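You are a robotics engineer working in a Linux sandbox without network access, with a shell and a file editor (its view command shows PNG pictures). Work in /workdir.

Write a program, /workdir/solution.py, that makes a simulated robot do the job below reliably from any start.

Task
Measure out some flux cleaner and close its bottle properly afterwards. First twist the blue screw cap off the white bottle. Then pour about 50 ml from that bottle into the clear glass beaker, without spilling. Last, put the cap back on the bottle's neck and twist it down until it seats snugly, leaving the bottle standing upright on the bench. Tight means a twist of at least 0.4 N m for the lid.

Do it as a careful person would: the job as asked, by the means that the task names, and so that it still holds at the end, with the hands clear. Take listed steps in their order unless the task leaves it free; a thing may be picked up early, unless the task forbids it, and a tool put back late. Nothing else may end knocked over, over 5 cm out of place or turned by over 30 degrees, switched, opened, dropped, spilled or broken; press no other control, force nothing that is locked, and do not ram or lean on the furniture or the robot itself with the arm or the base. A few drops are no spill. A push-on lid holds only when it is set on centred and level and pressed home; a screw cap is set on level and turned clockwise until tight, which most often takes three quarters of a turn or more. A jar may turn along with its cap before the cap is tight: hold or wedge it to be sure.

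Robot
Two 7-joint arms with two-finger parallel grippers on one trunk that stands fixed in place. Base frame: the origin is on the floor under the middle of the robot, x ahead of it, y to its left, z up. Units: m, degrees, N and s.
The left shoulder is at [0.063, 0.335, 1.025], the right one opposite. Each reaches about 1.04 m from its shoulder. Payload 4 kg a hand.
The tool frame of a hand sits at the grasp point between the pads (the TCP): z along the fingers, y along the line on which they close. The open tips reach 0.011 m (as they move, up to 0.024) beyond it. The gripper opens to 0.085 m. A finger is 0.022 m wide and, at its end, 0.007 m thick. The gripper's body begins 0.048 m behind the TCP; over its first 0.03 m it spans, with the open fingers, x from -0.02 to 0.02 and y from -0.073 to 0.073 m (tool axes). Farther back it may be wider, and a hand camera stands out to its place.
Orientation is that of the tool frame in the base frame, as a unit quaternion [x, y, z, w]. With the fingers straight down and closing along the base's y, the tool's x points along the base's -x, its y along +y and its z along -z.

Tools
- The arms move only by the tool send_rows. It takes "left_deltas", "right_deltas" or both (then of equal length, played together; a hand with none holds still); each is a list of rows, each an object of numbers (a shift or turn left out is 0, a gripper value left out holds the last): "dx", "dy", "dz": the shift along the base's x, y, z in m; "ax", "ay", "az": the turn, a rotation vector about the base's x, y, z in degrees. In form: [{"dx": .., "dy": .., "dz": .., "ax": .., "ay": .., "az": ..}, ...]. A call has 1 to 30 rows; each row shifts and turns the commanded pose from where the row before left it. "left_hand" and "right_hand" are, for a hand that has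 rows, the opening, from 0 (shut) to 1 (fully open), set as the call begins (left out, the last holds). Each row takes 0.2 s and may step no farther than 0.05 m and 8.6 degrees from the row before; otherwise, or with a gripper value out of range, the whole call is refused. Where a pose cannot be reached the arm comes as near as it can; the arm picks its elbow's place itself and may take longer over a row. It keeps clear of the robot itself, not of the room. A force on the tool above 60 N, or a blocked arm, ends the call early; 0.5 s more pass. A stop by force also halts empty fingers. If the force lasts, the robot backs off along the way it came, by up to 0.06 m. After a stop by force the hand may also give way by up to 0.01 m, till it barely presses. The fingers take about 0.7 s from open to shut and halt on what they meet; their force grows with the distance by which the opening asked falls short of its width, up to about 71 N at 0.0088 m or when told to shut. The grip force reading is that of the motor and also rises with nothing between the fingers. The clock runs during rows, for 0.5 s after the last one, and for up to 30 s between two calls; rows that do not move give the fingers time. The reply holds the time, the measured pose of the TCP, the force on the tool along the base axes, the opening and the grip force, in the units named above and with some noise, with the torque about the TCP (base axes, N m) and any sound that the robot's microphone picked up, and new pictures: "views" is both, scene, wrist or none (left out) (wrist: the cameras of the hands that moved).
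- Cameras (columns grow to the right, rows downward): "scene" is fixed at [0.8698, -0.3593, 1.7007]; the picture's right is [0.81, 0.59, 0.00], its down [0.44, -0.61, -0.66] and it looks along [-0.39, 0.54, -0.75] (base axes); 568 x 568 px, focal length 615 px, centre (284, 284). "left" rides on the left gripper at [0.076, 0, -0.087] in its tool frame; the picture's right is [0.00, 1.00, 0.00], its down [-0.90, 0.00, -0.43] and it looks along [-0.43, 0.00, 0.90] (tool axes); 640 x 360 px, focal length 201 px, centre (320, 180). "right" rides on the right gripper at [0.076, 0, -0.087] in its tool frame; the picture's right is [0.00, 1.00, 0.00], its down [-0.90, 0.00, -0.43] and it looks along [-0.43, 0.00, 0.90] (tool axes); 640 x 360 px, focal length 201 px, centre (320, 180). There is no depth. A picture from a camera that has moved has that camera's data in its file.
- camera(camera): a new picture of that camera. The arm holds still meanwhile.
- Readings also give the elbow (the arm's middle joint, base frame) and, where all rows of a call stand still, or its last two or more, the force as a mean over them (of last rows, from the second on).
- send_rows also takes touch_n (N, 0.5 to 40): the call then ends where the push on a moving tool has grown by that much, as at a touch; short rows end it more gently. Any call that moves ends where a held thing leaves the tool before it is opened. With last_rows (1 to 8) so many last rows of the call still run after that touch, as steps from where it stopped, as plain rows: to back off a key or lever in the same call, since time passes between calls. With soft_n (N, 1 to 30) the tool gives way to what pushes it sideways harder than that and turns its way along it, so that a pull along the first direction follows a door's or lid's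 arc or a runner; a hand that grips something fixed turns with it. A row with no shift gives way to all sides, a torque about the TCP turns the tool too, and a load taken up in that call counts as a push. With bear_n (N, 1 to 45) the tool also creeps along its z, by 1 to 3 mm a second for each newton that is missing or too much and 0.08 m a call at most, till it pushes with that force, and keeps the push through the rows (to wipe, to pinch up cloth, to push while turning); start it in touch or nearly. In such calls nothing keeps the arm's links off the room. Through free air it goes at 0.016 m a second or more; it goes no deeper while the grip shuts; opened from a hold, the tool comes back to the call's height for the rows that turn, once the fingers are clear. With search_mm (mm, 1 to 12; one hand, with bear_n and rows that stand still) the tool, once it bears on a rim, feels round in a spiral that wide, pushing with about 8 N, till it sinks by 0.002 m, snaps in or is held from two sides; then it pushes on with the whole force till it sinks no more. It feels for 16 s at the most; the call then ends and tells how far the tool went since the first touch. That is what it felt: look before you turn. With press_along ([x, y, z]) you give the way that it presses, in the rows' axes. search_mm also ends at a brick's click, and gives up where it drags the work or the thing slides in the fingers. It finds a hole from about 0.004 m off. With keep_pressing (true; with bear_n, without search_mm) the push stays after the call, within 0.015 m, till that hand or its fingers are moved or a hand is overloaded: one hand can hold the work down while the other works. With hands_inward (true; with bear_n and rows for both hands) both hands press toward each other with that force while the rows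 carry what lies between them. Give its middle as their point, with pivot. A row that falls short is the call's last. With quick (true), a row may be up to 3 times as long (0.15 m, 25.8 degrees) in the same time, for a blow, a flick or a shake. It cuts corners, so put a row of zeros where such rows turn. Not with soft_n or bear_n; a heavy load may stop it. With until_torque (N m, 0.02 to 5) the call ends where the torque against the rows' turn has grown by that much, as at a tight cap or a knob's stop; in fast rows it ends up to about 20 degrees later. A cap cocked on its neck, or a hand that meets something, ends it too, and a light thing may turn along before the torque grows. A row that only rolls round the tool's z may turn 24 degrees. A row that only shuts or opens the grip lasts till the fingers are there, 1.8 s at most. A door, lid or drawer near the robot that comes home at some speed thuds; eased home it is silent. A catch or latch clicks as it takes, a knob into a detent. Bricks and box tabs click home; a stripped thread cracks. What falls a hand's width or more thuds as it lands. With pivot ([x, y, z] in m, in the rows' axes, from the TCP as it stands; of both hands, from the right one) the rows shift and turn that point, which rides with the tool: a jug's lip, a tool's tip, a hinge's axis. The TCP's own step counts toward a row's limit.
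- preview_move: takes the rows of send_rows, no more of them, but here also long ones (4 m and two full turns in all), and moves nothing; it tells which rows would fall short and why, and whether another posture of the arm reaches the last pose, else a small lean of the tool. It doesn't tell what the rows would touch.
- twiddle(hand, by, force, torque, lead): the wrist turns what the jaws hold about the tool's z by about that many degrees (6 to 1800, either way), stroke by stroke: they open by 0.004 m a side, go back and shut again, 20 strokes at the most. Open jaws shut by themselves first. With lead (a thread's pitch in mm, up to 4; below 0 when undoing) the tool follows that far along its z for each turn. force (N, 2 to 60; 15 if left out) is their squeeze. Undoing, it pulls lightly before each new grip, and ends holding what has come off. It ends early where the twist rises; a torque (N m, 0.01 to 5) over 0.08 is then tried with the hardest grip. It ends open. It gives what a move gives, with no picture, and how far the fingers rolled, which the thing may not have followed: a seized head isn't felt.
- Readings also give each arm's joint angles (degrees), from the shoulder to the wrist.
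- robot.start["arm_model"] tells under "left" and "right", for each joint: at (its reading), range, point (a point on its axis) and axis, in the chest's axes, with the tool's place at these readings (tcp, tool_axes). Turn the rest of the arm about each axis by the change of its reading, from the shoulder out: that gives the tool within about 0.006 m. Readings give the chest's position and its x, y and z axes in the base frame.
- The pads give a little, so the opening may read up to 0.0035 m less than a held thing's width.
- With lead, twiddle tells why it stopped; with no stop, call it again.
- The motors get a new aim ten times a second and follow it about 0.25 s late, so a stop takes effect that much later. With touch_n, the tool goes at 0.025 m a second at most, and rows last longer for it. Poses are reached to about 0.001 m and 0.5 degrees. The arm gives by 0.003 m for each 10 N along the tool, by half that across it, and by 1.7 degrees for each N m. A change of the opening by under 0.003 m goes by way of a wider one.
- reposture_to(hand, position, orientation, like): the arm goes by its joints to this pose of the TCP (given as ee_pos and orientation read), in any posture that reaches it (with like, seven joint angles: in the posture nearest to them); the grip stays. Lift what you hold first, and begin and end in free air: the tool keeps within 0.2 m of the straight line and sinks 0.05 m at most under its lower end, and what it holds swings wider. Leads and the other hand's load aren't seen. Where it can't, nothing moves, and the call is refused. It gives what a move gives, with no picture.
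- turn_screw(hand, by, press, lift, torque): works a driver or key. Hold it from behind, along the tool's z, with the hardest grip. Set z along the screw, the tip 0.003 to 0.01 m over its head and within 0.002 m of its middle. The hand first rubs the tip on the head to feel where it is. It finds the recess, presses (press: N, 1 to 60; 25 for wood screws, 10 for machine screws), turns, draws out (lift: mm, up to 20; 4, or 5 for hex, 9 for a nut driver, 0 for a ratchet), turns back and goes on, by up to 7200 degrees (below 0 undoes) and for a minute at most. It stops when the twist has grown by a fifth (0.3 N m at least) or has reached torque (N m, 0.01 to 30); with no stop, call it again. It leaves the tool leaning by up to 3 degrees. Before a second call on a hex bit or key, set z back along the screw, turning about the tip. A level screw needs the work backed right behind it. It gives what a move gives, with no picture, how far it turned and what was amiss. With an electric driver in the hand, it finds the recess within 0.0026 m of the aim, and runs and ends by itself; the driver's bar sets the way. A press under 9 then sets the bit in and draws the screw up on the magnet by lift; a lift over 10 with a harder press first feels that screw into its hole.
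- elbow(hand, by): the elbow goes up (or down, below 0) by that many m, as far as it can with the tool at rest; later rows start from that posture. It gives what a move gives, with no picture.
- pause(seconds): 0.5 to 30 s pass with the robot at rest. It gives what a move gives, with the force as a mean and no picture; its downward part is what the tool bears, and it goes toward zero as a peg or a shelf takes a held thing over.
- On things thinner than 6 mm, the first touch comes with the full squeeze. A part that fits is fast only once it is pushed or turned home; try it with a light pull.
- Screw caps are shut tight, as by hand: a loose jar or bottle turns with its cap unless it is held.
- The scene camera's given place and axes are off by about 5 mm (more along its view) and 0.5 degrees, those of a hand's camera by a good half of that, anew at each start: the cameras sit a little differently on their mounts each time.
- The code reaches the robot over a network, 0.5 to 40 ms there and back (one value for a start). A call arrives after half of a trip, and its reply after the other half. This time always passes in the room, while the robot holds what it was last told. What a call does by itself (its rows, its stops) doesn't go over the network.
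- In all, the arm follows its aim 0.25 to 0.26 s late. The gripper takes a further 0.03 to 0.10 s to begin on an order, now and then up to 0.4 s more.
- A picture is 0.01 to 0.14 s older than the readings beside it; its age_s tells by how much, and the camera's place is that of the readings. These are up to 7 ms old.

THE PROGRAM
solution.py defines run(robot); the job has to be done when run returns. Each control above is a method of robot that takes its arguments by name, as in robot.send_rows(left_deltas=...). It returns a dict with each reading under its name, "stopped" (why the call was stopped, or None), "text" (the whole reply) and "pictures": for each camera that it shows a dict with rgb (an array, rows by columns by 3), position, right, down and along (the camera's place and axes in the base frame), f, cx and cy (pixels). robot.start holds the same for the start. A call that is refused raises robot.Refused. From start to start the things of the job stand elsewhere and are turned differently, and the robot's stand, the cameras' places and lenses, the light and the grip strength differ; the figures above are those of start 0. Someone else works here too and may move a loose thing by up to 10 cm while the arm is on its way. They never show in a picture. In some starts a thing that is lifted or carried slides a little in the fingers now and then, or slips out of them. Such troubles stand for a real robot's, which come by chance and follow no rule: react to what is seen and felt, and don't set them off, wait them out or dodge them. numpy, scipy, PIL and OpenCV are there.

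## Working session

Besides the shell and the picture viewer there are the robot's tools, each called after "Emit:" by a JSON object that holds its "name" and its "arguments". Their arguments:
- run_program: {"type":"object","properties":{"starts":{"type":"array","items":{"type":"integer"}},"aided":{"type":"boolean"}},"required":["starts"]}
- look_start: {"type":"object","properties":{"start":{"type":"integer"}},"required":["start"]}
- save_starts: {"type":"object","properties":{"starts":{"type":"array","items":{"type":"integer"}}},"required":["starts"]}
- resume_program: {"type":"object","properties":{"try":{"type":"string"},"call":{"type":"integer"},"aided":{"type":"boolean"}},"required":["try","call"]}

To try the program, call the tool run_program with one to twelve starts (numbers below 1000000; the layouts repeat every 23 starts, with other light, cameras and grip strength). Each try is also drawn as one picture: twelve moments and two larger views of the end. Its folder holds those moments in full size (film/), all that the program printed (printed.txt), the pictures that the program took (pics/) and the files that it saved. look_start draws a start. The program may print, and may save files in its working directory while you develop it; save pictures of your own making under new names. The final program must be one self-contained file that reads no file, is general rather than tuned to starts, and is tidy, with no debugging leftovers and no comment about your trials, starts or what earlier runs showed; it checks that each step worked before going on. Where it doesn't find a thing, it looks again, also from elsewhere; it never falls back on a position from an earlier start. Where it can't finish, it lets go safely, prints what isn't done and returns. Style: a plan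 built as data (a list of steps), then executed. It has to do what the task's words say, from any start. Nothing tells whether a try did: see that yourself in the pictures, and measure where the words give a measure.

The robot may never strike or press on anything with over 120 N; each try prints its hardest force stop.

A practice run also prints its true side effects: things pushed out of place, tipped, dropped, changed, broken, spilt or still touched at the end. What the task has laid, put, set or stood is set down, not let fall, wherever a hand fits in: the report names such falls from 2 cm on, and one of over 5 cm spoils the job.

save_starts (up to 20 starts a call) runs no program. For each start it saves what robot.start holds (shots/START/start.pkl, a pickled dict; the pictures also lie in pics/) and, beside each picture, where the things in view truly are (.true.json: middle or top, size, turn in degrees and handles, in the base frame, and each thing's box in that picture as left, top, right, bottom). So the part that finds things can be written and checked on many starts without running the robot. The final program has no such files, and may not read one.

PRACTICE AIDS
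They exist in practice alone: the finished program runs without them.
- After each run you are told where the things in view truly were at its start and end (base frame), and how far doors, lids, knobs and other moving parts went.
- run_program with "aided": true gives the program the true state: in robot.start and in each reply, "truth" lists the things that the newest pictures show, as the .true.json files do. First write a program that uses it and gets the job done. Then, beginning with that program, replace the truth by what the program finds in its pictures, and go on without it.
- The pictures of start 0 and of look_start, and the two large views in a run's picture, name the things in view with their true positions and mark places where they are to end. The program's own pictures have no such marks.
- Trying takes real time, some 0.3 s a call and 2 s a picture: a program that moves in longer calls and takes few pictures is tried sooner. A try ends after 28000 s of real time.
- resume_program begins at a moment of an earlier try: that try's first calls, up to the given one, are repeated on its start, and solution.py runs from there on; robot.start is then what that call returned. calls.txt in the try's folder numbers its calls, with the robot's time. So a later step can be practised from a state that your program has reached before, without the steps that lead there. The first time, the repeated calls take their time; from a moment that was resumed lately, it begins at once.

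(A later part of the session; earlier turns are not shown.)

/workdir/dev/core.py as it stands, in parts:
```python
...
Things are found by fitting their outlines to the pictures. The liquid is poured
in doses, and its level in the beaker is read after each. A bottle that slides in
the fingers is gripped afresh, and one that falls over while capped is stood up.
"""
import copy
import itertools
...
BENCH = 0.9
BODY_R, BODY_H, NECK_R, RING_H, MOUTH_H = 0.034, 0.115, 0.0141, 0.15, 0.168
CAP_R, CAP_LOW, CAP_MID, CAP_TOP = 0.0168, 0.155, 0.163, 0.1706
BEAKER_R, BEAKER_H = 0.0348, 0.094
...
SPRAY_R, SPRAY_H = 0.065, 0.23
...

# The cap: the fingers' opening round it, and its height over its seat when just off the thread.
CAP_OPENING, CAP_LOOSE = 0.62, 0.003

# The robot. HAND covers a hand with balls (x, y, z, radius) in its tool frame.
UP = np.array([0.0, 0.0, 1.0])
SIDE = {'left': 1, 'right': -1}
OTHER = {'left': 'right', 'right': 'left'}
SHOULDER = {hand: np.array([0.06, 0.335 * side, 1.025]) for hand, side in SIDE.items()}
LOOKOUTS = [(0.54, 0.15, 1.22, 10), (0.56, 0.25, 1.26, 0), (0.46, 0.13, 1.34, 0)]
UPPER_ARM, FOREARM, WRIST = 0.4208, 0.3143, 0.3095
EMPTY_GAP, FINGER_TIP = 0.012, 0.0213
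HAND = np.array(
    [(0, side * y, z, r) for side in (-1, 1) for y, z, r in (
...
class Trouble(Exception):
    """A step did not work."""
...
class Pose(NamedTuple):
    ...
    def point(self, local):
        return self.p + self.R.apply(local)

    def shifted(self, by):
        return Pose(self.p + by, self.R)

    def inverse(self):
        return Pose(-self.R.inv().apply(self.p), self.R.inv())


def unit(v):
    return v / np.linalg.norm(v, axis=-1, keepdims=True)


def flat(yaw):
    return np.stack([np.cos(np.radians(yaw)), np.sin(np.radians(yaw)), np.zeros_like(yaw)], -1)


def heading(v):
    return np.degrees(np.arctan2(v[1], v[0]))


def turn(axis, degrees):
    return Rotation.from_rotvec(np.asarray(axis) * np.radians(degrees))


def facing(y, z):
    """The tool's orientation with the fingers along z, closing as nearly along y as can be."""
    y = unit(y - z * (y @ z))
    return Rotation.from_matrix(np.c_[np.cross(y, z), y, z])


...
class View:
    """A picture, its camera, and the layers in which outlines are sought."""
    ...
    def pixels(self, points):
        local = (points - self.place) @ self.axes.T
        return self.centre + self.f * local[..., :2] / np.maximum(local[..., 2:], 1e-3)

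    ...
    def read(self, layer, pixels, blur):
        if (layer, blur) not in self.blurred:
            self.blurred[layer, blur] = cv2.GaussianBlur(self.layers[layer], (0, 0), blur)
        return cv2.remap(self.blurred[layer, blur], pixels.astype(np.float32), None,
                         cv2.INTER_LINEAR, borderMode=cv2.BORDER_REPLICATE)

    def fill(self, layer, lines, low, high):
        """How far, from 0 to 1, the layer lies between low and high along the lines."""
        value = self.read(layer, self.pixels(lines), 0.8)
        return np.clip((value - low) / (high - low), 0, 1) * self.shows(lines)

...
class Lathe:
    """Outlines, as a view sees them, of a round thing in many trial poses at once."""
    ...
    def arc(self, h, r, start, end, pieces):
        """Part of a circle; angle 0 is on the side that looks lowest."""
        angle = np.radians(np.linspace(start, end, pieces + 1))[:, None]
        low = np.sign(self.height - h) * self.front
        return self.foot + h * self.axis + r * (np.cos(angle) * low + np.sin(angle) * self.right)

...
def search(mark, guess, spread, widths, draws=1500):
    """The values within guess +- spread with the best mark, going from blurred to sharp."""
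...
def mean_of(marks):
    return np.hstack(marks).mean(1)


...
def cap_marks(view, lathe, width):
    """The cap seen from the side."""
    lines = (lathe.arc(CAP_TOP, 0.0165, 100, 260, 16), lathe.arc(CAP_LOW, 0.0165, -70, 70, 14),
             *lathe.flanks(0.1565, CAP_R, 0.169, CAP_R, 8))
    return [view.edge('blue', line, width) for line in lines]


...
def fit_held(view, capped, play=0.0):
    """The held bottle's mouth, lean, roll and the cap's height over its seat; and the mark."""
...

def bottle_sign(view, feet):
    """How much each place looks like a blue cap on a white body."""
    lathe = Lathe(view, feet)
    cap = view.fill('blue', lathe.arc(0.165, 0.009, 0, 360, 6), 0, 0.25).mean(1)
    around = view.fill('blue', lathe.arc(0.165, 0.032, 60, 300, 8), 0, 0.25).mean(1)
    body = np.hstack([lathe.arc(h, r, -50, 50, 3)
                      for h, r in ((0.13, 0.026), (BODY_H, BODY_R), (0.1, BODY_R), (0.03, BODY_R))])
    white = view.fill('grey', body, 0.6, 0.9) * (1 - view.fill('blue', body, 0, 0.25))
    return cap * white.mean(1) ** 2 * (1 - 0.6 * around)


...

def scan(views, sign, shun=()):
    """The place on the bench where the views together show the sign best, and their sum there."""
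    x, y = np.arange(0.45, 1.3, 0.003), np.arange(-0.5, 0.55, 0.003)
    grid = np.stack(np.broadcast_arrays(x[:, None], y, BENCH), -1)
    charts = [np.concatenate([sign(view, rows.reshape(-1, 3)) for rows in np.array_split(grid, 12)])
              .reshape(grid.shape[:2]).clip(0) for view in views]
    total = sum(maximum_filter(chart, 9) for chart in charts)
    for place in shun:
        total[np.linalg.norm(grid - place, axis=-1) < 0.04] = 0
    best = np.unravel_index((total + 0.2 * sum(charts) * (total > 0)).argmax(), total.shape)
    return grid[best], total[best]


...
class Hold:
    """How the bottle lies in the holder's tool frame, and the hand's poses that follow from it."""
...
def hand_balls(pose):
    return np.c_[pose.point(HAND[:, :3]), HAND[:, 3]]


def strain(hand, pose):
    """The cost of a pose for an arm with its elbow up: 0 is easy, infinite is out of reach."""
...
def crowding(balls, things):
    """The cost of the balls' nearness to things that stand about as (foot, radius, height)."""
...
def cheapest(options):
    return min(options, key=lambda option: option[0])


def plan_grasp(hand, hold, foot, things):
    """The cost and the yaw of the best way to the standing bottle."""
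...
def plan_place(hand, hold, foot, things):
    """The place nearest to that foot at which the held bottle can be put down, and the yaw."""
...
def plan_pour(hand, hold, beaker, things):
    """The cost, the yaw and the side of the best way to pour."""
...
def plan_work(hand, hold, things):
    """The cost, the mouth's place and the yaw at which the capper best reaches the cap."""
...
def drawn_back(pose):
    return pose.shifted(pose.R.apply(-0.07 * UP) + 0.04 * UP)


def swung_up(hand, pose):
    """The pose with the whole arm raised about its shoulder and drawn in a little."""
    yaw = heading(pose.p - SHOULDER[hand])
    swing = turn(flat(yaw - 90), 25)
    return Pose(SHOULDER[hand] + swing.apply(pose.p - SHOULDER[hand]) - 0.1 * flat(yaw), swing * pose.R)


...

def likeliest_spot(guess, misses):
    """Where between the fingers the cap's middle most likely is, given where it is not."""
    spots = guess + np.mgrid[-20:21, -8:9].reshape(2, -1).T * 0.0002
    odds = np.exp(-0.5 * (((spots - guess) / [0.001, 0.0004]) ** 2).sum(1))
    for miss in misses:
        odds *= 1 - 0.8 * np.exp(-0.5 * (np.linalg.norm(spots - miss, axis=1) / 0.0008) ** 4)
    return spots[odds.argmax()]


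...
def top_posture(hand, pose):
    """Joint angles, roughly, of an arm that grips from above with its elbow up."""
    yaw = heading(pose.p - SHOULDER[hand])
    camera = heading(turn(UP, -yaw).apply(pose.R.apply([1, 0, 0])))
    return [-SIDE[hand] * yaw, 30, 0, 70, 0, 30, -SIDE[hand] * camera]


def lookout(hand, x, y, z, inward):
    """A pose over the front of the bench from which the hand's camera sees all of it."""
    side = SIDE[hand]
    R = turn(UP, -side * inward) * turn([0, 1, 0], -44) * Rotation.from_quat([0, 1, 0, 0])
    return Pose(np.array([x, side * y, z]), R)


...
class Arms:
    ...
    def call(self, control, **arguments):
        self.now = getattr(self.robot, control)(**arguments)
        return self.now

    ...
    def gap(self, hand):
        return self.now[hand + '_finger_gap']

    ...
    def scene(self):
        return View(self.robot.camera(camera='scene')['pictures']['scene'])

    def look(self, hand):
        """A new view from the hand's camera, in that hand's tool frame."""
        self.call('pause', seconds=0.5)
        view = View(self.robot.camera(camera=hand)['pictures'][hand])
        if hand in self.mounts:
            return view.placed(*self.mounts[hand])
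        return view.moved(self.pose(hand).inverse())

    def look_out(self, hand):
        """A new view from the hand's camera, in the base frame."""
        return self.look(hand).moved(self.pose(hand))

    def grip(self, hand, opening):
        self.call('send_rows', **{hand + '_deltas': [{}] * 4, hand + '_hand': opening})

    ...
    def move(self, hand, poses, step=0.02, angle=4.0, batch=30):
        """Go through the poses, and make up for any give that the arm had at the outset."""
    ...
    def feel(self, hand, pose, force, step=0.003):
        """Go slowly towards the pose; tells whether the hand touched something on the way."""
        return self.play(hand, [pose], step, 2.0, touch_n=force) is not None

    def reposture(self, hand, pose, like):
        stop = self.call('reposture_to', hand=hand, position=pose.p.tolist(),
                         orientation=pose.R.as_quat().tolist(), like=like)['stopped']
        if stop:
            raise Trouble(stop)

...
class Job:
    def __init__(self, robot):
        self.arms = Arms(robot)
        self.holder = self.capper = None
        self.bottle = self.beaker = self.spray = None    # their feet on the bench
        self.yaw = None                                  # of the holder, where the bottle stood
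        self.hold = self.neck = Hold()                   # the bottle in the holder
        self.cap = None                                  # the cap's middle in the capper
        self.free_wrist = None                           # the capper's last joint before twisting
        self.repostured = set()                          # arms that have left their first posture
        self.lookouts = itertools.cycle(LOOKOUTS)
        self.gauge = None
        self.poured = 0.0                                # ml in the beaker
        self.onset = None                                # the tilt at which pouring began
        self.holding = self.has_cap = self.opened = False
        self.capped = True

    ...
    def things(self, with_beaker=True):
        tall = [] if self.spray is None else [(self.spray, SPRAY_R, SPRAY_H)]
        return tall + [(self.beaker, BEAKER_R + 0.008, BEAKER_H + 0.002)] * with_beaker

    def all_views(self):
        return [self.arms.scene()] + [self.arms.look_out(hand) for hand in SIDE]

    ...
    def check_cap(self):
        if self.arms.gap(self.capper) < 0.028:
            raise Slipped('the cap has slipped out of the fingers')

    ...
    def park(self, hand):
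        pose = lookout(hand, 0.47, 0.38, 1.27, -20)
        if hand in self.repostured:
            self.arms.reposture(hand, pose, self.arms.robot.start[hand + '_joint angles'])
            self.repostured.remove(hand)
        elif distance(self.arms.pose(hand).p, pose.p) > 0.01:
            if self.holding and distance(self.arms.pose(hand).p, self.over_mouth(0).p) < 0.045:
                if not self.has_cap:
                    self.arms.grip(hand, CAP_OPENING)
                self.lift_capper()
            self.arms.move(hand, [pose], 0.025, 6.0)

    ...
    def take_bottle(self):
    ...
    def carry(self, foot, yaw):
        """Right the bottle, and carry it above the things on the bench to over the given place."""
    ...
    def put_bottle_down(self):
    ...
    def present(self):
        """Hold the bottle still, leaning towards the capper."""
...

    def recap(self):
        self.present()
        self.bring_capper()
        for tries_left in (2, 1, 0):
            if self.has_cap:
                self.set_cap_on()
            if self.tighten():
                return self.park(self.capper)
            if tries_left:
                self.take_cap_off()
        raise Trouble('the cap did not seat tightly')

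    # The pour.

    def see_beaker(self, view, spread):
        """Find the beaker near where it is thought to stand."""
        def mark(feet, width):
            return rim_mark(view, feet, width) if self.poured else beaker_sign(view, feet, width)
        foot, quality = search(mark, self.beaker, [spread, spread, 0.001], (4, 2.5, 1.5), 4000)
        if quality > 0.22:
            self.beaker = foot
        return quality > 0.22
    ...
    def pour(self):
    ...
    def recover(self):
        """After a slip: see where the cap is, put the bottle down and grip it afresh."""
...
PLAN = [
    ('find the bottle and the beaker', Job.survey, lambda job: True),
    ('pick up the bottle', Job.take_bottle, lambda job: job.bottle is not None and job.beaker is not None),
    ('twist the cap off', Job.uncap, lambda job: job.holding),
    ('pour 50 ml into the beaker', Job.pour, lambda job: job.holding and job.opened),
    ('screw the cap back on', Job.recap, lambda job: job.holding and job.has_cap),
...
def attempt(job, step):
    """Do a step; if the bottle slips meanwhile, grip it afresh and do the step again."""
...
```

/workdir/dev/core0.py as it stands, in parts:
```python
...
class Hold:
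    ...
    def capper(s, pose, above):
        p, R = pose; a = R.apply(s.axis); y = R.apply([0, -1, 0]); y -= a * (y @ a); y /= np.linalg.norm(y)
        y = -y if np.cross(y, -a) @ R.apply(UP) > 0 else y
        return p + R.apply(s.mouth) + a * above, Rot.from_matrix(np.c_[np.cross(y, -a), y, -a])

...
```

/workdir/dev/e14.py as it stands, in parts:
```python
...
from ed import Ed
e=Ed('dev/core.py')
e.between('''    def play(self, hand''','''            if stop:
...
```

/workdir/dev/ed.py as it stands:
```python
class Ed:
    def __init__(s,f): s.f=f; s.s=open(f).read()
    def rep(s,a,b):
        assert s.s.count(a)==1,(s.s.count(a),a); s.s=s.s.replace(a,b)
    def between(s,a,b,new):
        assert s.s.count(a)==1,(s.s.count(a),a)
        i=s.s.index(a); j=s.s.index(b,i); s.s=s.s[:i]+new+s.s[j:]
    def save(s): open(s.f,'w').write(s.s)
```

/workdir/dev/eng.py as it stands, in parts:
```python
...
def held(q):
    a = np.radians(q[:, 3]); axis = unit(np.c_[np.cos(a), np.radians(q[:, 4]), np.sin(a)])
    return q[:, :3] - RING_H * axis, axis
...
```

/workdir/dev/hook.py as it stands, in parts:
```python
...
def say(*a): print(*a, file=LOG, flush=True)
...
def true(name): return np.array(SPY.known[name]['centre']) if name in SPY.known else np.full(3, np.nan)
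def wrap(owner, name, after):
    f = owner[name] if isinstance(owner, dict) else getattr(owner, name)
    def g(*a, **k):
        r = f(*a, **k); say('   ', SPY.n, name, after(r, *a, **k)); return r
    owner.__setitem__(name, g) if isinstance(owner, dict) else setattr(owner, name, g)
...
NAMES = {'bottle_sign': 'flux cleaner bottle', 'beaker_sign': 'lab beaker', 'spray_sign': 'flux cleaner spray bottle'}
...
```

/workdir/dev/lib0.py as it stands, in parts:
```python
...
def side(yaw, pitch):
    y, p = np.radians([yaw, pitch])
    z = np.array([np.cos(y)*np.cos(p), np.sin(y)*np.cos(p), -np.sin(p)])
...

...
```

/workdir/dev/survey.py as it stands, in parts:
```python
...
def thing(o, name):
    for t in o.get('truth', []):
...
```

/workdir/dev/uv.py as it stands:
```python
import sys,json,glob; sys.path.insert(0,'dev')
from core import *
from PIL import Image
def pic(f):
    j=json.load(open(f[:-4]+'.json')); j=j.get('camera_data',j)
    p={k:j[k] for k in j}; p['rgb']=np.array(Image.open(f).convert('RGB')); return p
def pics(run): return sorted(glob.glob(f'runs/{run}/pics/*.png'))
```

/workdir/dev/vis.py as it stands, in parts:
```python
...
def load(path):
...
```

View /workdir/runs/030_start0/film.png

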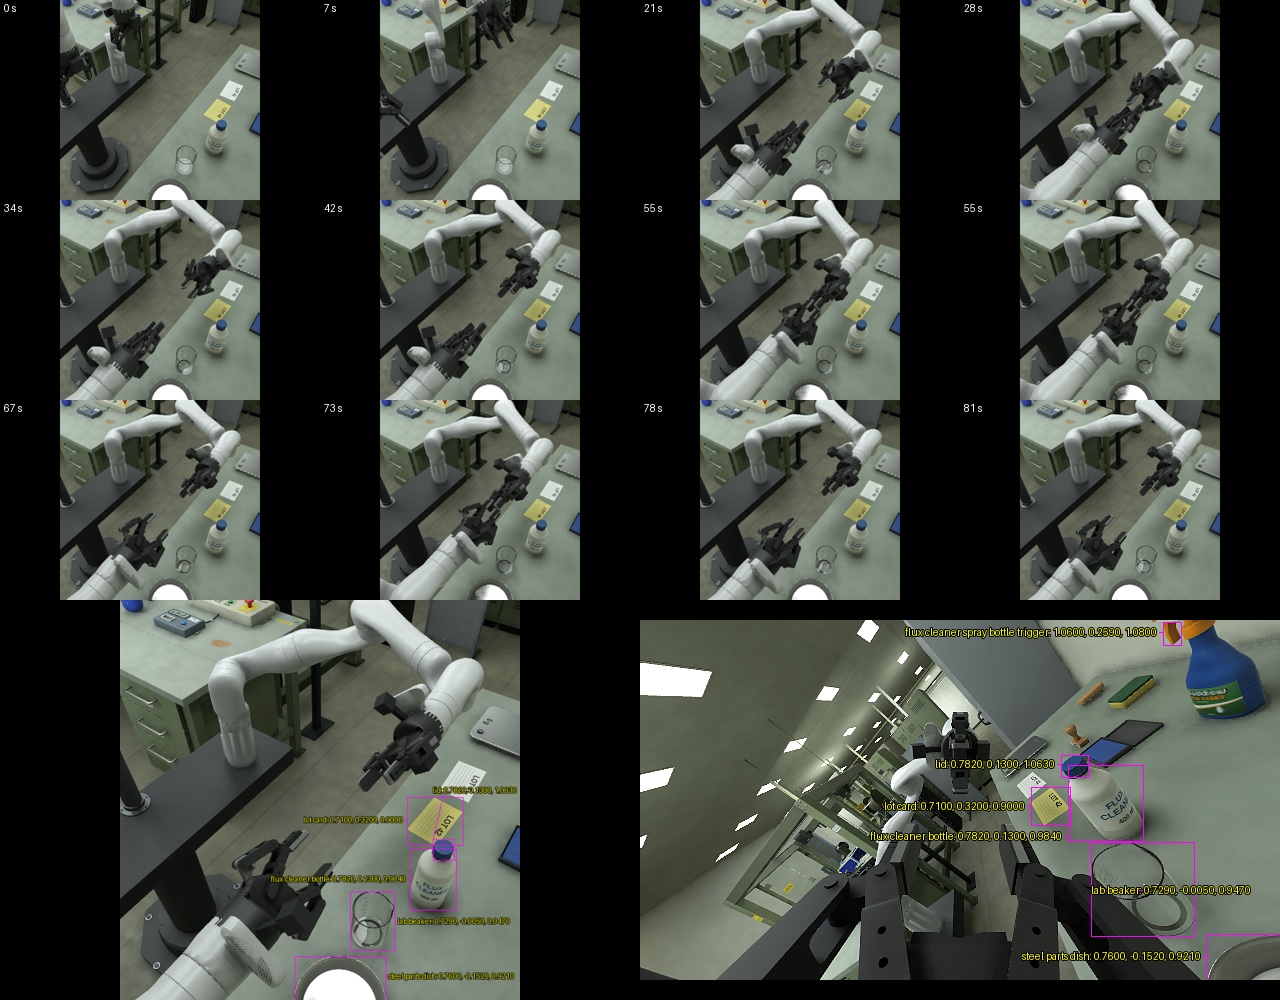

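```bash
cd /workdir && cat > dev/e60.py <<'EOF'
import sys; sys.path.insert(0,'dev')
from ed import Ed
e=Ed('dev/core.py')
e.rep("""in doses, and its level in the beaker is read after each. A bottle that slides in
the fingers is gripped afresh, and one that falls over while capped is stood up.
""","""in doses, and its level in the beaker is read after each. A bottle that slides in
the fingers is gripped afresh, one that falls over while capped is stood up, and a
cap that falls onto the bench is picked up again.
""")
e.rep("""# The cap: the fingers' opening round it, and its height over its seat when just off the thread.
CAP_OPENING, CAP_LOOSE = 0.62, 0.003
""","""# The cap: the fingers' opening round it, its height over its seat when just off the thread,
# and how far beyond the TCP its middle is held.
CAP_OPENING, CAP_LOOSE, CAP_DEPTH = 0.62, 0.003, 0.0155
""")
e.rep("""LOOKOUTS = [(0.54, 0.15, 1.22, 10), (0.56, 0.25, 1.26, 0), (0.46, 0.13, 1.34, 0)]
""","""LOOKOUTS = [(0.54, 0.15, 1.22, 10), (0.56, 0.25, 1.26, 0), (0.46, 0.13, 1.34, 0)]
CAP_LOOKOUTS = [(0.55, 0.42, 1.26, 0, 20), (0.66, 0.42, 1.24, 20, 30), (0.47, 0.38, 1.27, 10, 15)]
PARKED, WAITING_WITH_CAP = (0.47, 0.38, 1.27, -20), (0.73, 0.47, 1.2, 0)
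""")
e.rep('''def bottle_sign(view, feet):''','''def fit_loose_cap(view, middle, axes, spread):
    """The middle and the axis of a cap near that place, and the mark; axes gives the axis for a yaw."""
    def mark(trial, width):
        axis = axes(trial[:, 3])
        return mean_of(cap_marks(view, Lathe(view, trial[:, :3] - CAP_MID * axis, axis), width))
    best, quality = search(mark, [*middle, 0], [*spread, 180], (4, 2, 1), 4000)
    return best[:3], axes(best[3]), quality


def fit_fallen_cap(view, near):
    """The same for a cap that lies on the bench, flat or on its side."""
    return max((fit_loose_cap(view, np.r_[near[:2], BENCH + height], axes, [0.025, 0.025, 0.001])
                for height, axes in ((CAP_MID - CAP_LOW, lambda yaw: UP), (CAP_R, flat))),
               key=lambda fit: fit[2])


def hollowness(view, middle):
    """How uneven the face looks that a cap turns to the hand's camera; its top is even."""
    lathe = Lathe(view, (middle + CAP_MID * UP)[None], -UP)
    rings = np.hstack([lathe.arc(CAP_TOP, r, 0, 360, 24) for r in (0.004, 0.008, 0.011, 0.0135)])
    grey = view.read('grey', view.pixels(rings), 0.8)
    return grey.std() / grey.mean()


def cap_sign(view, feet):
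    """How much each place looks like a blue patch of the cap's size."""
    inside, around = (view.fill('tint', Lathe(view, feet).arc(0.012, r, 0, 360, pieces), 0.2, 0.45).mean(1)
                      for r, pieces in ((0.007, 6), (0.038, 12)))
    return inside * (1 - around) ** 4


def bottle_sign(view, feet):''')
e.rep('''def scan(views, sign, shun=()):''','''def scan(views, sign, shun=(), wider=0.0):''')
e.rep('''np.arange(-0.5, 0.55, 0.003)''','''np.arange(-0.5 - wider, 0.55 + wider, 0.003)''')
e.rep('''def likeliest_spot(guess, misses):''','''def plan_pick(hand, middle, axis, things):
    """The cost and the pose of the best grip from above on the fallen cap, and its free face there."""
    def option(yaw, pitch):
        y = flat(yaw) if axis is UP else np.cross(axis, UP) * np.sign(np.cross(axis, UP) @ flat(yaw))
        R = turn(y, pitch) * facing(y, -UP)
        fingers, face = R.apply(UP), R.inv().apply(axis)
        face *= np.sign(face @ [-0.1, 0, 1])
        height = max(middle[2] - 0.008, BENCH + 0.002 + 0.011 * np.hypot(*fingers[:2]))
        at = Pose(np.r_[middle[:2] + 0.012 * fingers[:2], height] - FINGER_TIP * fingers, R)
        cost = max(strain(hand, at), strain(hand, drawn_back(at))) if face[0] < 0.6 else np.inf
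        if cost < np.inf:
            cost += crowding([hand_balls(at), hand_balls(drawn_back(at))], things)
        return cost + (pitch / 15) ** 2 + ((yaw - 90) / 120) ** 2, (at, face)
    return cheapest(option(yaw, pitch) for yaw in range(-75, 271, 15) for pitch in range(-30, 31, 10))


def plan_pass(giver, middle, face, things):
    """The poses of the giver, and of the taker who comes to that face with its fingers crosswise."""
    def option(y, yaw, roll, way):
        place, fingers = np.array([0.7, y, BENCH + 0.3]), flat(SIDE[giver] * yaw)
        takes = Pose(place - CAP_DEPTH * fingers, turn(fingers, roll) * facing(UP, fingers))
        R = takes.R * facing(np.cross(face, [0, way, 0]), -face).inv()
        gives = Pose(place - R.apply(middle), R)
        cost = strain(giver, gives) + strain(OTHER[giver], takes.shifted(-0.07 * fingers))
        if cost < np.inf:
            cost += (crowding([hand_balls(gives), hand_balls(takes)], things)
                     + min(3, crowding([np.r_[place[:2], BENCH, 0.03]], things)))
        return cost - gives.R.apply([1, 0, 0])[2] - takes.R.apply([1, 0, 0])[2], (gives, takes)
    return cheapest(option(y, yaw, roll, way) for y in (0, -0.1, 0.1) for yaw in (45, 60, 75, 90)
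                    for roll in range(0, 360, 45) for way in (1, -1))[1]


def likeliest_spot(guess, misses):''')
e.rep('''def lookout(hand, x, y, z, inward):''','''def lookout(hand, x, y, z, inward, pitch=44):''')
e.rep('''turn([0, 1, 0], -44)''','''turn([0, 1, 0], -pitch)''')
e.rep('''        self.free_wrist = None  ''','''        self.fallen_cap = None                           # where it lies on the bench
        self.free_wrist = None  ''')
e.rep('''        tall = [] if self.spray is None else [(self.spray, SPRAY_R, SPRAY_H)]
        return tall + [(self.beaker, BEAKER_R + 0.008, BEAKER_H + 0.002)] * with_beaker
''','''        """What the holder has to keep clear of."""
        waiting = lookout(self.capper, *WAITING_WITH_CAP).p if self.has_cap else None
        things = [(self.spray, SPRAY_R, SPRAY_H), (waiting, 0.08, 0.5), (self.fallen_cap, 0.06, 0.02),
                  (self.beaker if with_beaker else None, BEAKER_R + 0.008, BEAKER_H + 0.002)]
        return [thing for thing in things if thing[0] is not None]
''')
e.rep('''        pose = lookout(hand, 0.47, 0.38, 1.27, -20)
''','''        """Take the hand out of the way; with the cap, it stays over the bench."""
        pose = lookout(hand, *(WAITING_WITH_CAP if self.has_cap and hand == self.capper else PARKED))
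''')
e.rep('''    def recap(self):
        self.present()
''','''    def recap(self):
        if not (self.has_cap or self.capped):
            self.fetch_cap()
        self.present()
''')
e.rep('''    # The pour.
''','''    # A cap that has fallen.

    def fetch_cap(self):
        """Find the cap on the bench, and end with it in the capper and the bottle in the holder."""
        arms, shun = self.arms, []
        if self.holding:
            self.park(self.capper)
            self.carry(self.bottle, self.yaw)
        for where in 2 * CAP_LOOKOUTS:
            for hand in [self.capper] if self.holding else SIDE:
                self.park(hand)
                arms.move(hand, [lookout(hand, *where)], 0.03, 6.0)
            place, strength = scan(self.all_views(), cap_sign, shun, 0.2)
            if strength < 0.7:
                continue
            self.fallen_cap = place
            if self.holding:
                self.bottle = plan_place(self.capper, Hold(), self.bottle, self.things())[0]
                self.put_bottle_down()
            self.fallen_cap = None
            if self.pick_cap(place, shun):
                self.park(self.capper)
                return self.take_bottle()
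        raise Trouble('the fallen cap could not be picked up')

    def pick_cap(self, middle, shun):
        """Pick the cap up with the nearer hand and turn it; tells whether that worked."""
        arms, things, axis = self.arms, self.things() + [(self.bottle, BODY_R, MOUTH_H)], UP
        hand = min(SIDE, key=lambda hand: plan_pick(hand, middle, axis, things)[0])
        self.park(OTHER[hand])
        at = None
        for back in (0.1, 0.04, 0.0):
            before, (cost, (at, face)) = at, plan_pick(hand, middle, axis, things)
        return False

    # The pour.
''')
e.save()
EOF
echo drafted
```

```text
drafted
```

```bash
cd /workdir && python - <<'EOF'
s=open('dev/e60.py').read()
i=s.index("e.rep('''    # The pour.")
s=s[:i]+'''e.rep("""    # The pour.
""",\'\'\'    # A cap that has fallen.

    def fetch_cap(self):
        """Find the cap on the bench, and end with it in the capper and the bottle in the holder."""
        arms, shun = self.arms, []
        if self.holding:
            self.park(self.capper)
            self.carry(self.bottle, self.yaw)
        for where in 2 * CAP_LOOKOUTS:
            for hand in [self.capper] if self.holding else SIDE:
                self.park(hand)
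                arms.move(hand, [lookout(hand, *where)], 0.03, 6.0)
            place, strength = scan(self.all_views(), cap_sign, shun, 0.2)
            if strength < 0.7:
                continue
            if self.holding:
                self.fallen_cap = place
                self.bottle = plan_place(self.capper, Hold(), self.bottle, self.things())[0]
                self.put_bottle_down()
                self.fallen_cap = None
            things = self.things() + [(self.bottle, BODY_R, MOUTH_H)]
            face = self.pick_cap(place, things)
            if face is not None:
                self.turn_cap(face, things)
                return self.take_bottle()
            shun = [] if shun else [place]
        raise Trouble('the fallen cap was not found within reach')

    def pick_cap(self, middle, things):
        """Look at the cap from above, then grip and lift it; gives its free face in the fingers."""
        arms, axis = self.arms, UP
        hand = min(SIDE, key=lambda hand: plan_pick(hand, middle, axis, things)[0])
        self.capper, self.holder = hand, OTHER[hand]
        self.park(self.holder)
        arms.grip(hand, CAP_OPENING)
        for gripping in (False, True):
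            cost, (at, face) = plan_pick(hand, middle, axis, things)
            if cost == np.inf:
                break
            arms.reposture(hand, swung_up(hand, at), top_posture(hand, at))
            self.repostured.add(hand)
            arms.move(hand, [drawn_back(at)] + [at.shifted(at.R.apply(-0.04 * UP))] * gripping, 0.012)
            seen, axis, quality = fit_fallen_cap(arms.look_out(hand), middle)
            if gripping and quality > 0.25 and abs(seen[2] - middle[2]) < 0.004:
                arms.feel(hand, at.shifted((seen - middle) * [1, 1, 0]), 3.0)
                arms.grip(hand, 0.0)
                self.cap = arms.pose(hand).inverse().point(seen) * [1, 0, 1]
                self.has_cap = abs(arms.gap(hand) - 2 * CAP_R) < 0.005
                if not self.has_cap:
                    arms.grip(hand, CAP_OPENING)
            arms.move(hand, [drawn_back(at), swung_up(hand, at)], 0.012)
            if quality <= 0.25:
                break
            middle = seen
        return face if self.has_cap else None

    def turn_cap(self, face, things):
        """Pass the cap from hand to hand till one has taken it by its top; that one is the capper."""
        arms = self.arms
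        for _ in range(3):
            giver, taker = self.capper, self.holder
            gives, takes = plan_pass(giver, self.cap, face, things)
            clear = takes.shifted(takes.R.apply(-0.06 * UP))
            arms.grip(taker, CAP_OPENING)
            for hand, pose in ((giver, gives), (taker, clear)):
                arms.reposture(hand, pose, MEETING_POSTURE)
                self.repostured.add(hand)
            self.check_cap()
            view = arms.look(taker)
            guess = arms.pose(taker).inverse().point(arms.pose(giver).point(self.cap))
            seen = fit_loose_cap(view, guess, lambda yaw: -UP, [0.0003, 0.008, 0.008])[0]
            arms.move(taker, [Pose(arms.pose(taker).point(seen - CAP_DEPTH * UP), takes.R)], 0.005)
            arms.grip(taker, 0.0)
            aside = arms.pose(taker).inverse().point(arms.pose(giver).point(self.cap))[0]
            arms.grip(giver, CAP_OPENING)
            self.capper, self.holder, self.cap, face = taker, giver, np.array([aside, 0, CAP_DEPTH]), UP
            arms.move(giver, [gives.shifted(gives.R.apply(-0.06 * UP))], 0.01)
            self.park(giver)
            self.check_cap()
            if hollowness(view, seen) < 0.1:
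                return self.park(taker)
        raise Trouble('the top of the cap was not made out')

    # The pour.
\'\'\')
e.rep("""        if hand in self.repostured:
            self.arms.reposture(hand, pose, self.arms""","""        if hand in self.repostured:
            if self.arms.pose(hand).p[2] < BENCH + MOUTH_H:
                self.arms.move(hand, [drawn_back(self.arms.pose(hand)), swung_up(hand, self.arms.pose(hand))])
            self.arms.reposture(hand, pose, self.arms""")
e.rep("""UPPER_ARM, FOREARM""","""MEETING_POSTURE = [-25, 55, -50, 65, -45, 60, 95]
UPPER_ARM, FOREARM""")
e.between(\'\'\'    def recover(self):\'\'\',\'\'\'

# Each step\'\'\',\'\'\'    def recover(self):
        """After a slip: see where the cap has gone, or put the bottle down and grip it afresh."""
        if self.has_cap and self.arms.gap(self.capper) < EMPTY_GAP:
            self.has_cap = False
            self.arms.grip(self.capper, CAP_OPENING)
            if self.holding:
                view = self.arms.look(self.holder)
                self.capped = fit_held(view, True, 0.012)[-1] > fit_held(view, False)[-1]
        elif self.holding:
            self.put_bottle_down()
            self.take_bottle()
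\'\'\')
e.rep("lambda job: job.holding and job.has_cap),","lambda job: job.holding and job.opened),")
e.save()
'''
open('dev/e60.py','w').write(s)
EOF
python dev/e60.py && awk 'length>112' dev/core.py; cat > dev/t49.py <<'EOF'
import sys,time; sys.path.insert(0,'dev')
from uv import *
import pickle
# planners
for hand,s in SIDE.items():
  for x in (0.5,0.6,0.7,0.78,0.85):
    row=[]
    for y in (0.1,0.3,0.5,0.6):
        m=np.array([x,s*y,BENCH+0.0078]); c,(at,face)=plan_pick(hand,m,UP,[]); n=0
        for yaw in range(0,180,15):
            c2,(a2,f2)=plan_pick(hand,np.r_[m[:2],BENCH+CAP_R],flat(yaw),[]); n+=c2<np.inf
        row.append(f"{c:5.1f} f{face.round(1)} side {n:2d}/12")
    print(hand,x,' | '.join(row))
  break
for face in (UP,unit(np.array([.5,0,.87])),unit(np.array([-.5,0,.87])),np.array([-1.,0,0]),unit(np.array([-.87,0,.5]))):
  for g in SIDE:
    t=time.time(); gv,tk=plan_pass(g,np.array([0,0,.015]),face,[(np.array([.8,0,.9]),.04,.17)])
    print(g,face.round(2),gv.p.round(2),gv.R.apply(UP).round(2),gv.R.apply([1,0,0]).round(2),tk.R.apply(UP).round(2),tk.R.apply([1,0,0]).round(2),round(strain(g,gv),2),round(strain(OTHER[g],tk),2),round(time.time()-t,1))
L=pickle.load(open('dev/layouts.pkl','rb'))
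for k,l in L.items():
    b,k_,s=l['flux cleaner bottle'],l['lab beaker'],l['flux cleaner spray bottle']
    out=[]
    for h in SIDE:
        th=[(s,SPRAY_R,SPRAY_H),(lookout(OTHER[h],*WAITING_WITH_CAP).p,.08,.5),(k_,BEAKER_R+.008,BEAKER_H+.002)]
        g=plan_grasp(h,Hold(),b,th)[0]; p=plan_pour(h,Hold(),k_,th[:2])[0]; w=plan_work(h,Hold(),th)
        out.append(f"{h} g {g:5.1f} p {p:5.1f} w {w[0]:4.1f} {w[1][0][:2].round(2)}")
    print(k,b[:2],k_[:2],' | '.join(out))
print([strain('left',lookout('left',*w)) for w in CAP_LOOKOUTS+[WAITING_WITH_CAP]])
fs=pics('029_start2010')
V=[View(pic([f for f in fs if n in f][0])) for n in ('101_scene','071_right','103_left')]
for vs in ([V[0]],[V[1]],[V[2]],V): print(scan(vs,cap_sign,(),0.2), scan(vs,cap_sign,[np.array([.53,.377,.9])],0.2))
print(fit_fallen_cap(V[1],np.array([.53,.377])))
EOF
python dev/t49.py
```

```text
/workdir/dev/core.py:95: RuntimeWarning: invalid value encountered in divide
  return v / np.linalg.norm(v, axis=-1, keepdims=True)
numpy/linalg/_linalg.py:2431: RuntimeWarning: invalid value encountered in det
  r = _umath_linalg.det(a, signature=signature)
Traceback (most recent call last):
  File "/workdir/dev/t49.py", line 11, in <module>
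    c2,(a2,f2)=plan_pick(hand,np.r_[m[:2],BENCH+CAP_R],flat(yaw),[]); n+=c2<np.inf
               ~~~~~~~~~^^^^^^^^^^^^^^^^^^^^^^^^^^^^^^^^^^^^^^^^^^^^
  File "/workdir/dev/core.py", line 626, in plan_pick
    return cheapest(option(yaw, pitch) for yaw in range(-75, 271, 15) for pitch in range(-30, 31, 10))
  File "/workdir/dev/core.py", line 529, in cheapest
    return min(options, key=lambda option: option[0])
  File "/workdir/dev/core.py", line 626, in <genexpr>
    return cheapest(option(yaw, pitch) for yaw in range(-75, 271, 15) for pitch in range(-30, 31, 10))
                    ~~~~~~^^^^^^^^^^^^
  File "/workdir/dev/core.py", line 617, in option
    R = turn(y, pitch) * facing(y, -UP)
                         ~~~~~~^^^^^^^^
  File "/workdir/dev/core.py", line 113, in facing
    return Rotation.from_matrix(np.c_[np.cross(y, z), y, z])
           ~~~~~~~~~~~~~~~~~~~~^^^^^^^^^^^^^^^^^^^^^^^^^^^^^
  File "scipy/spatial/transform/_rotation.pyx", line 1159, in scipy.spatial.transform._rotation.Rotation.from_matrix
numpy.linalg.LinAlgError: SVD did not converge
```

```bash
cd /workdir && python - <<'EOF'
import sys; sys.path.insert(0,'dev')
from ed import Ed
e=Ed('dev/core.py')
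e.rep("""        y = flat(yaw) if axis is UP else np.cross(axis, UP) * np.sign(np.cross(axis, UP) @ flat(yaw))
        R = turn(y, pitch) * facing(y, -UP)
""","""        R = turn(flat(yaw), pitch) * facing(flat(yaw), -UP)
""")
e.rep("""        return cost + (pitch / 15) ** 2 + ((yaw - 90) / 120) ** 2, (at, face)
    return cheapest(option(yaw, pitch) for yaw in range(-75, 271, 15) for pitch in range(-30, 31, 10))
""","""        return cost + (pitch / 15) ** 2 - flat(yaw)[1], (at, face)
    yaws = range(0, 360, 15) if axis[2] else heading(axis) + np.array([-90, 90])
    return cheapest(option(yaw, pitch) for yaw in yaws for pitch in range(-30, 31, 10))
""")
e.save()
EOF
python dev/t49.py
```

```text
left 0.5  -1.0 f[-0. -0.  1.] side 12/12 |  -1.0 f[-0. -0.  1.] side 12/12 |  -1.0 f[-0. -0.  1.] side 12/12 |  -1.0 f[-0. -0.  1.] side 12/12
left 0.6  -0.9 f[-0. -0.  1.] side 12/12 |  -1.0 f[-0. -0.  1.] side 12/12 |  -1.0 f[-0. -0.  1.] side 12/12 |  -0.8 f[-0. -0.  1.] side 12/12
left 0.7  -0.2 f[ 0.2 -0.   1. ] side 10/12 |  -0.6 f[ 0.2 -0.   1. ] side 12/12 |  -0.5 f[ 0.2 -0.   1. ] side 11/12 |   0.1 f[ 0.2 -0.   1. ] side 10/12
left 0.78   1.2 f[ 0.3 -0.   0.9] side  7/12 |   0.8 f[ 0.3 -0.   0.9] side  9/12 |   0.9 f[0.3 0.  0.9] side  8/12 |   1.5 f[0.3 0.  0.9] side  7/12
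left 0.85   3.3 f[ 0.5 -0.   0.9] side  5/12 |   3.0 f[ 0.5 -0.   0.9] side  6/12 |   3.1 f[0.5 0.  0.9] side  5/12 |   3.5 f[0.5 0.  0.9] side  4/12
left [0. 0. 1.] [0.7  0.12 1.2 ] [ 0. -1.  0.] [-0.71  0.    0.71] [0. 1. 0.] [ 0.71 -0.    0.71] 0.3 0.06 0.1
right [0. 0. 1.] [ 0.7  -0.12  1.2 ] [0. 1. 0.] [0.71 0.   0.71] [ 0. -1. -0.] [-0.71 -0.    0.71] 0.3 0.06 0.1
left [0.5  0.   0.87] [0.69 0.11 1.21] [ 0.35 -0.87 -0.35] [-0.61 -0.5   0.61] [0. 1. 0.] [ 0.71 -0.    0.71] 0.0 0.06 0.1
right [0.5  0.   0.87] [ 0.69 -0.11  1.21] [ 0.35  0.87 -0.35] [-0.61  0.5   0.61] [ 0. -1.  0.] [0.71 0.   0.71] 0.0 0.06 0.1
left [-0.5   0.    0.87] [ 0.7  -0.09  1.19] [ 0.12 -0.93  0.35] [0.72 0.32 0.61] [0.26 0.97 0.  ] [-0.68  0.18  0.71] 0.0 0.0 0.1
right [-0.5   0.    0.87] [0.7  0.09 1.19] [0.12 0.93 0.35] [ 0.72 -0.32  0.61] [ 0.26 -0.97  0.  ] [-0.68 -0.18  0.71] 0.0 0.0 0.1
left [-1.  0.  0.] [0.69 0.1  1.2 ] [ 0.97 -0.26  0.  ] [0.26 0.97 0.  ] [0.26 0.97 0.  ] [-0. -0.  1.] 0.0 0.0 0.1
right [-1.  0.  0.] [ 0.69 -0.11  1.2 ] [ 0.71  0.71 -0.  ] [ 0.71 -0.71  0.  ] [ 0.71 -0.71  0.  ] [-0.  0.  1.] 0.0 0.0 0.1
left [-0.87  0.    0.5 ] [0.69 0.11 1.2 ] [ 0.71 -0.71 -0.  ] [0.71 0.71 0.  ] [0.26 0.97 0.  ] [-0. -0.  1.] 0.0 0.0 0.1
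right [-0.87  0.    0.5 ] [ 0.7  -0.11  1.2 ] [ 0.26  0.97 -0.  ] [ 0.97 -0.26  0.  ] [ 0.71 -0.71  0.  ] [-0.  0.  1.] 0.0 0.0 0.1
12 [0.701 0.189] [0.843 0.031] left g   0.3 p   0.0 w  0.5 [ 0.68 -0.3 ] | right g   0.0 p   0.0 w  0.5 [0.68 0.3 ]
11 [ 0.852 -0.071] [ 0.804 -0.281] left g   0.0 p   0.0 w  0.6 [ 0.68 -0.2 ] | right g   0.0 p   0.0 w  0.5 [0.68 0.3 ]
8 [0.892 0.23 ] [ 0.687 -0.012] left g   0.0 p   0.0 w  0.5 [ 0.68 -0.3 ] | right g   2.8 p   0.0 w  0.5 [0.68 0.3 ]
10 [ 0.837 -0.059] [0.873 0.041] left g   7.3 p   0.5 w  0.5 [ 0.68 -0.3 ] | right g   0.9 p   0.0 w  0.5 [0.68 0.3 ]
16 [0.985 0.02 ] [0.842 0.113] left g   inf p   0.0 w  0.5 [ 0.68 -0.3 ] | right g   1.8 p   0.0 w  0.5 [0.68 0.3 ]
5 [0.651 0.014] [ 0.837 -0.073] left g   0.2 p   0.0 w  0.5 [ 0.68 -0.3 ] | right g   0.1 p   0.0 w  0.5 [0.68 0.3 ]
6 [0.814 0.093] [ 0.831 -0.052] left g   0.0 p   0.0 w  0.5 [ 0.68 -0.3 ] | right g   1.0 p   0.0 w  0.5 [0.68 0.3 ]
7 [0.731 0.2  ] [0.909 0.193] left g   0.1 p   0.1 w  0.5 [ 0.68 -0.3 ] | right g   0.0 p   0.4 w  0.5 [0.68 0.3 ]
18 [0.814 0.11 ] [ 0.78 -0.06] left g   0.0 p   0.0 w  0.5 [ 0.68 -0.3 ] | right g   0.4 p   0.0 w  0.5 [0.68 0.3 ]
19 [0.861 0.185] [ 0.827 -0.118] left g   0.0 p   0.0 w  0.5 [ 0.68 -0.3 ] | right g   0.0 p   0.0 w  0.5 [0.68 0.3 ]
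2 [0.763 0.131] [ 0.779 -0.07 ] left g   0.0 p   0.0 w  0.5 [ 0.68 -0.3 ] | right g   0.0 p   0.0 w  0.5 [0.68 0.3 ]
14 [0.772 0.113] [0.928 0.052] left g   0.0 p   0.1 w  0.5 [ 0.68 -0.3 ] | right g   0.0 p   0.0 w  0.5 [0.68 0.3 ]
3 [ 0.757 -0.09 ] [ 0.954 -0.223] left g   0.0 p   inf w  0.5 [ 0.68 -0.3 ] | right g   0.0 p   0.0 w  0.5 [0.68 0.3 ]
21 [0.801 0.114] [ 0.801 -0.088] left g   0.0 p   0.0 w  0.5 [ 0.68 -0.3 ] | right g   0.0 p   0.0 w  0.5 [0.68 0.3 ]
4 [0.632 0.268] [0.646 0.058] left g   0.7 p   0.2 w  0.5 [ 0.68 -0.3 ] | right g   0.0 p   0.0 w  0.5 [0.68 0.3 ]
1 [ 0.724 -0.019] [ 0.928 -0.022] left g   0.0 p   0.5 w  0.5 [ 0.68 -0.3 ] | right g   0.0 p   0.0 w  0.5 [0.68 0.3 ]
9 [0.84  0.088] [ 0.957 -0.022] left g   0.0 p   0.5 w  0.5 [ 0.68 -0.3 ] | right g   0.0 p   0.0 w  0.5 [0.68 0.3 ]
22 [0.641 0.014] [0.659 0.189] left g   0.2 p   0.4 w  0.5 [ 0.68 -0.3 ] | right g   0.1 p   0.0 w  1.2 [0.68 0.1 ]
15 [0.645 0.147] [0.801 0.002] left g   0.5 p   0.0 w  0.5 [ 0.68 -0.3 ] | right g   0.0 p   0.0 w  0.5 [0.68 0.3 ]
13 [0.781 0.057] [ 0.951 -0.126] left g   0.0 p   0.5 w  0.5 [ 0.68 -0.3 ] | right g   0.0 p   0.0 w  0.5 [0.68 0.3 ]
20 [0.853 0.337] [ 0.7   -0.028] left g   0.0 p   0.0 w  0.5 [ 0.68 -0.3 ] | right g   inf p   0.0 w  0.5 [0.68 0.3 ]
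0 [0.782 0.13 ] [ 0.729 -0.005] left g   0.5 p   0.0 w  0.5 [ 0.68 -0.3 ] | right g   3.8 p   0.0 w  0.5 [0.68 0.3 ]
17 [0.812 0.227] [0.681 0.06 ] left g   0.0 p   0.1 w  0.5 [ 0.68 -0.3 ] | right g   2.2 p   0.0 w  0.5 [0.68 0.3 ]
[np.float64(0.08754303513513016), np.float64(0.12235297690829829), np.float64(0.33450232178608663), 0.0]
(array([1.062, 0.158, 0.9  ]), np.float32(0.726025)) (array([1.062, 0.158, 0.9  ]), np.float32(0.726025))
(array([0.54 , 0.386, 0.9  ]), np.float32(0.9844617)) (array([0.729, 0.446, 0.9  ]), np.float32(0.81882113))
(array([1.029, 0.218, 0.9  ]), np.float32(0.86888075)) (array([1.029, 0.218, 0.9  ]), np.float32(0.86888075))
(array([0.537, 0.38 , 0.9  ]), np.float32(1.6303082)) (array([0.732, 0.449, 0.9  ]), np.float32(1.2435442))
(array([0.53231897, 0.37871574, 0.91664821]), array([ 0.84119009, -0.54073953,  0.        ]), np.float32(0.2756245))
```

```bash
cd /workdir && python - <<'EOF'
import sys; sys.path.insert(0,'dev')
from ed import Ed
e=Ed('dev/core.py')
e.between('''def cap_sign(view, feet):''','''def bottle_sign''','''def cap_sign(view, feet):
    """How much each place looks like a blue patch of the cap's size."""
    _, patches, sizes, _ = cv2.connectedComponentsWithStats(np.uint8(view.layers['tint'] > 0.3))
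    rays = feet + 0.012 * UP - view.place
    column, row = np.clip(view.pixels(view.place + rays), 0, 2 * view.centre).astype(int).T
    area = sizes[patches[row, column], -1] * abs(rays @ view.axes[2]) ** 3 / np.linalg.norm(rays, axis=1)
    spot = Lathe(view, feet).arc(0.012, 0.009, 0, 360, 6)
    return (view.fill('tint', spot, 0.2, 0.4).mean(1)
            * np.exp(-(np.log(area / view.f ** 2 / CAP_AREA + 1e-9) / 0.7) ** 4))


''')
e.rep("""CAP_R, CAP_LOW, CAP_MID, CAP_TOP = 0.0168, 0.155, 0.163, 0.1706""","""CAP_R, CAP_LOW, CAP_MID, CAP_TOP, CAP_AREA = 0.0168, 0.155, 0.163, 0.1706, 0.0009""")
e.save()
EOF
cat > dev/t50.py <<'EOF'
import sys,time; sys.path.insert(0,'dev')
from uv import *
fs=pics('029_start2010')
V=[View(pic([f for f in fs if n in f][0])) for n in ('101_scene','071_right','103_left')]
for vs in ([V[0]],[V[1]],[V[2]],V): t=time.time(); print(scan(vs,cap_sign,(),0.2), scan(vs,cap_sign,[np.array([.53,.377,.9])],0.2),time.time()-t)
EOF
python dev/t50.py
cat > dev/fault3.py <<'EOF'

# ---- fault injection: the cap is let go on its way to the waiting pose, several times
NAMES['cap_sign'] = 'lid'
def lid_state():
    t = SPY.known.get('lid', {}); return {k: v for k, v in t.items() if k not in ('name', 'box', 'size')}
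wrap(G, 'fit_fallen_cap', lambda r, *a: f"{r[0] * 1000} axis {r[1]} q {r[2]:.2f} err {(r[0] - true('lid')) * 1000} {lid_state()}")
wrap(G, 'hollowness', lambda r, v, m: f"{r:.3f} seen {m * 1000} true in capper {SPY.job.arms.pose(SPY.job.capper).inverse().point(true('lid')) * 1000} cap {SPY.job.cap * 1000}")
wrap(G, 'plan_pass', lambda r, g, m, f, t: f"{g} middle {m * 1000} true {SPY.job.arms.pose(g).inverse().point(true('lid')) * 1000} face {f}")
wrap(Job, 'pick_cap', lambda r, j, *a: f"{r} {j.capper} gap {j.arms.gap(j.capper)}")
DROPS = 3
def drops(j):
    a = j.arms
    FR = np.random.default_rng(int(np.asarray(a.robot.start['pictures']['scene']['rgb']).sum()))
    keep = Job.take_bottle
    for k in range(DROPS):
        h = j.capper; j.park(h)
        P = lookout(h, FR.uniform(0.68, 0.75), FR.uniform(0.42, 0.5) if j.holding else FR.uniform(0.3, 0.5), FR.uniform(1.16, 1.22), FR.uniform(-10, 30), FR.uniform(10, 50))
        a.move(h, [P], 0.03, 6.0); a.grip(h, CAP_OPENING); a.call('pause', seconds=1.5); j.has_cap = False; a.scene()
        say('FAULT drop', k, 'from', P.p, 'to', true('lid'), lid_state())
        Job.take_bottle = keep if k == DROPS - 1 else (lambda s: None)
        try: attempt(j, lambda j: j.has_cap or j.fetch_cap())
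        finally: Job.take_bottle = keep
        say('FETCHED', k, j.capper, SPY.now['time_s'])
PLAN[3] = ('drops', drops, lambda j: j.has_cap)
EOF
cat dev/core.py dev/hook.py dev/fault3.py > solution.py; python -c "import solution"; rm -f log.txt
```

```text
(array([0.789, 0.356, 0.9  ]), np.float64(1.2821411215412055e-09)) (array([0.789, 0.356, 0.9  ]), np.float64(1.2821411215412055e-09)) 0.7060792446136475
(array([0.543, 0.389, 0.9  ]), np.float64(0.13255179203275028)) (array([0.507, 0.41 , 0.9  ]), np.float64(0.0005868866679678169)) 0.48858118057250977
(array([1.029, 0.221, 0.9  ]), np.float64(0.8597863188854993)) (array([1.029, 0.221, 0.9  ]), np.float64(0.8597863188854993)) 0.4996953010559082
(array([1.029, 0.221, 0.9  ]), np.float64(0.8597863188854993)) (array([1.029, 0.221, 0.9  ]), np.float64(0.8597863188854993)) 1.6528620719909668
```

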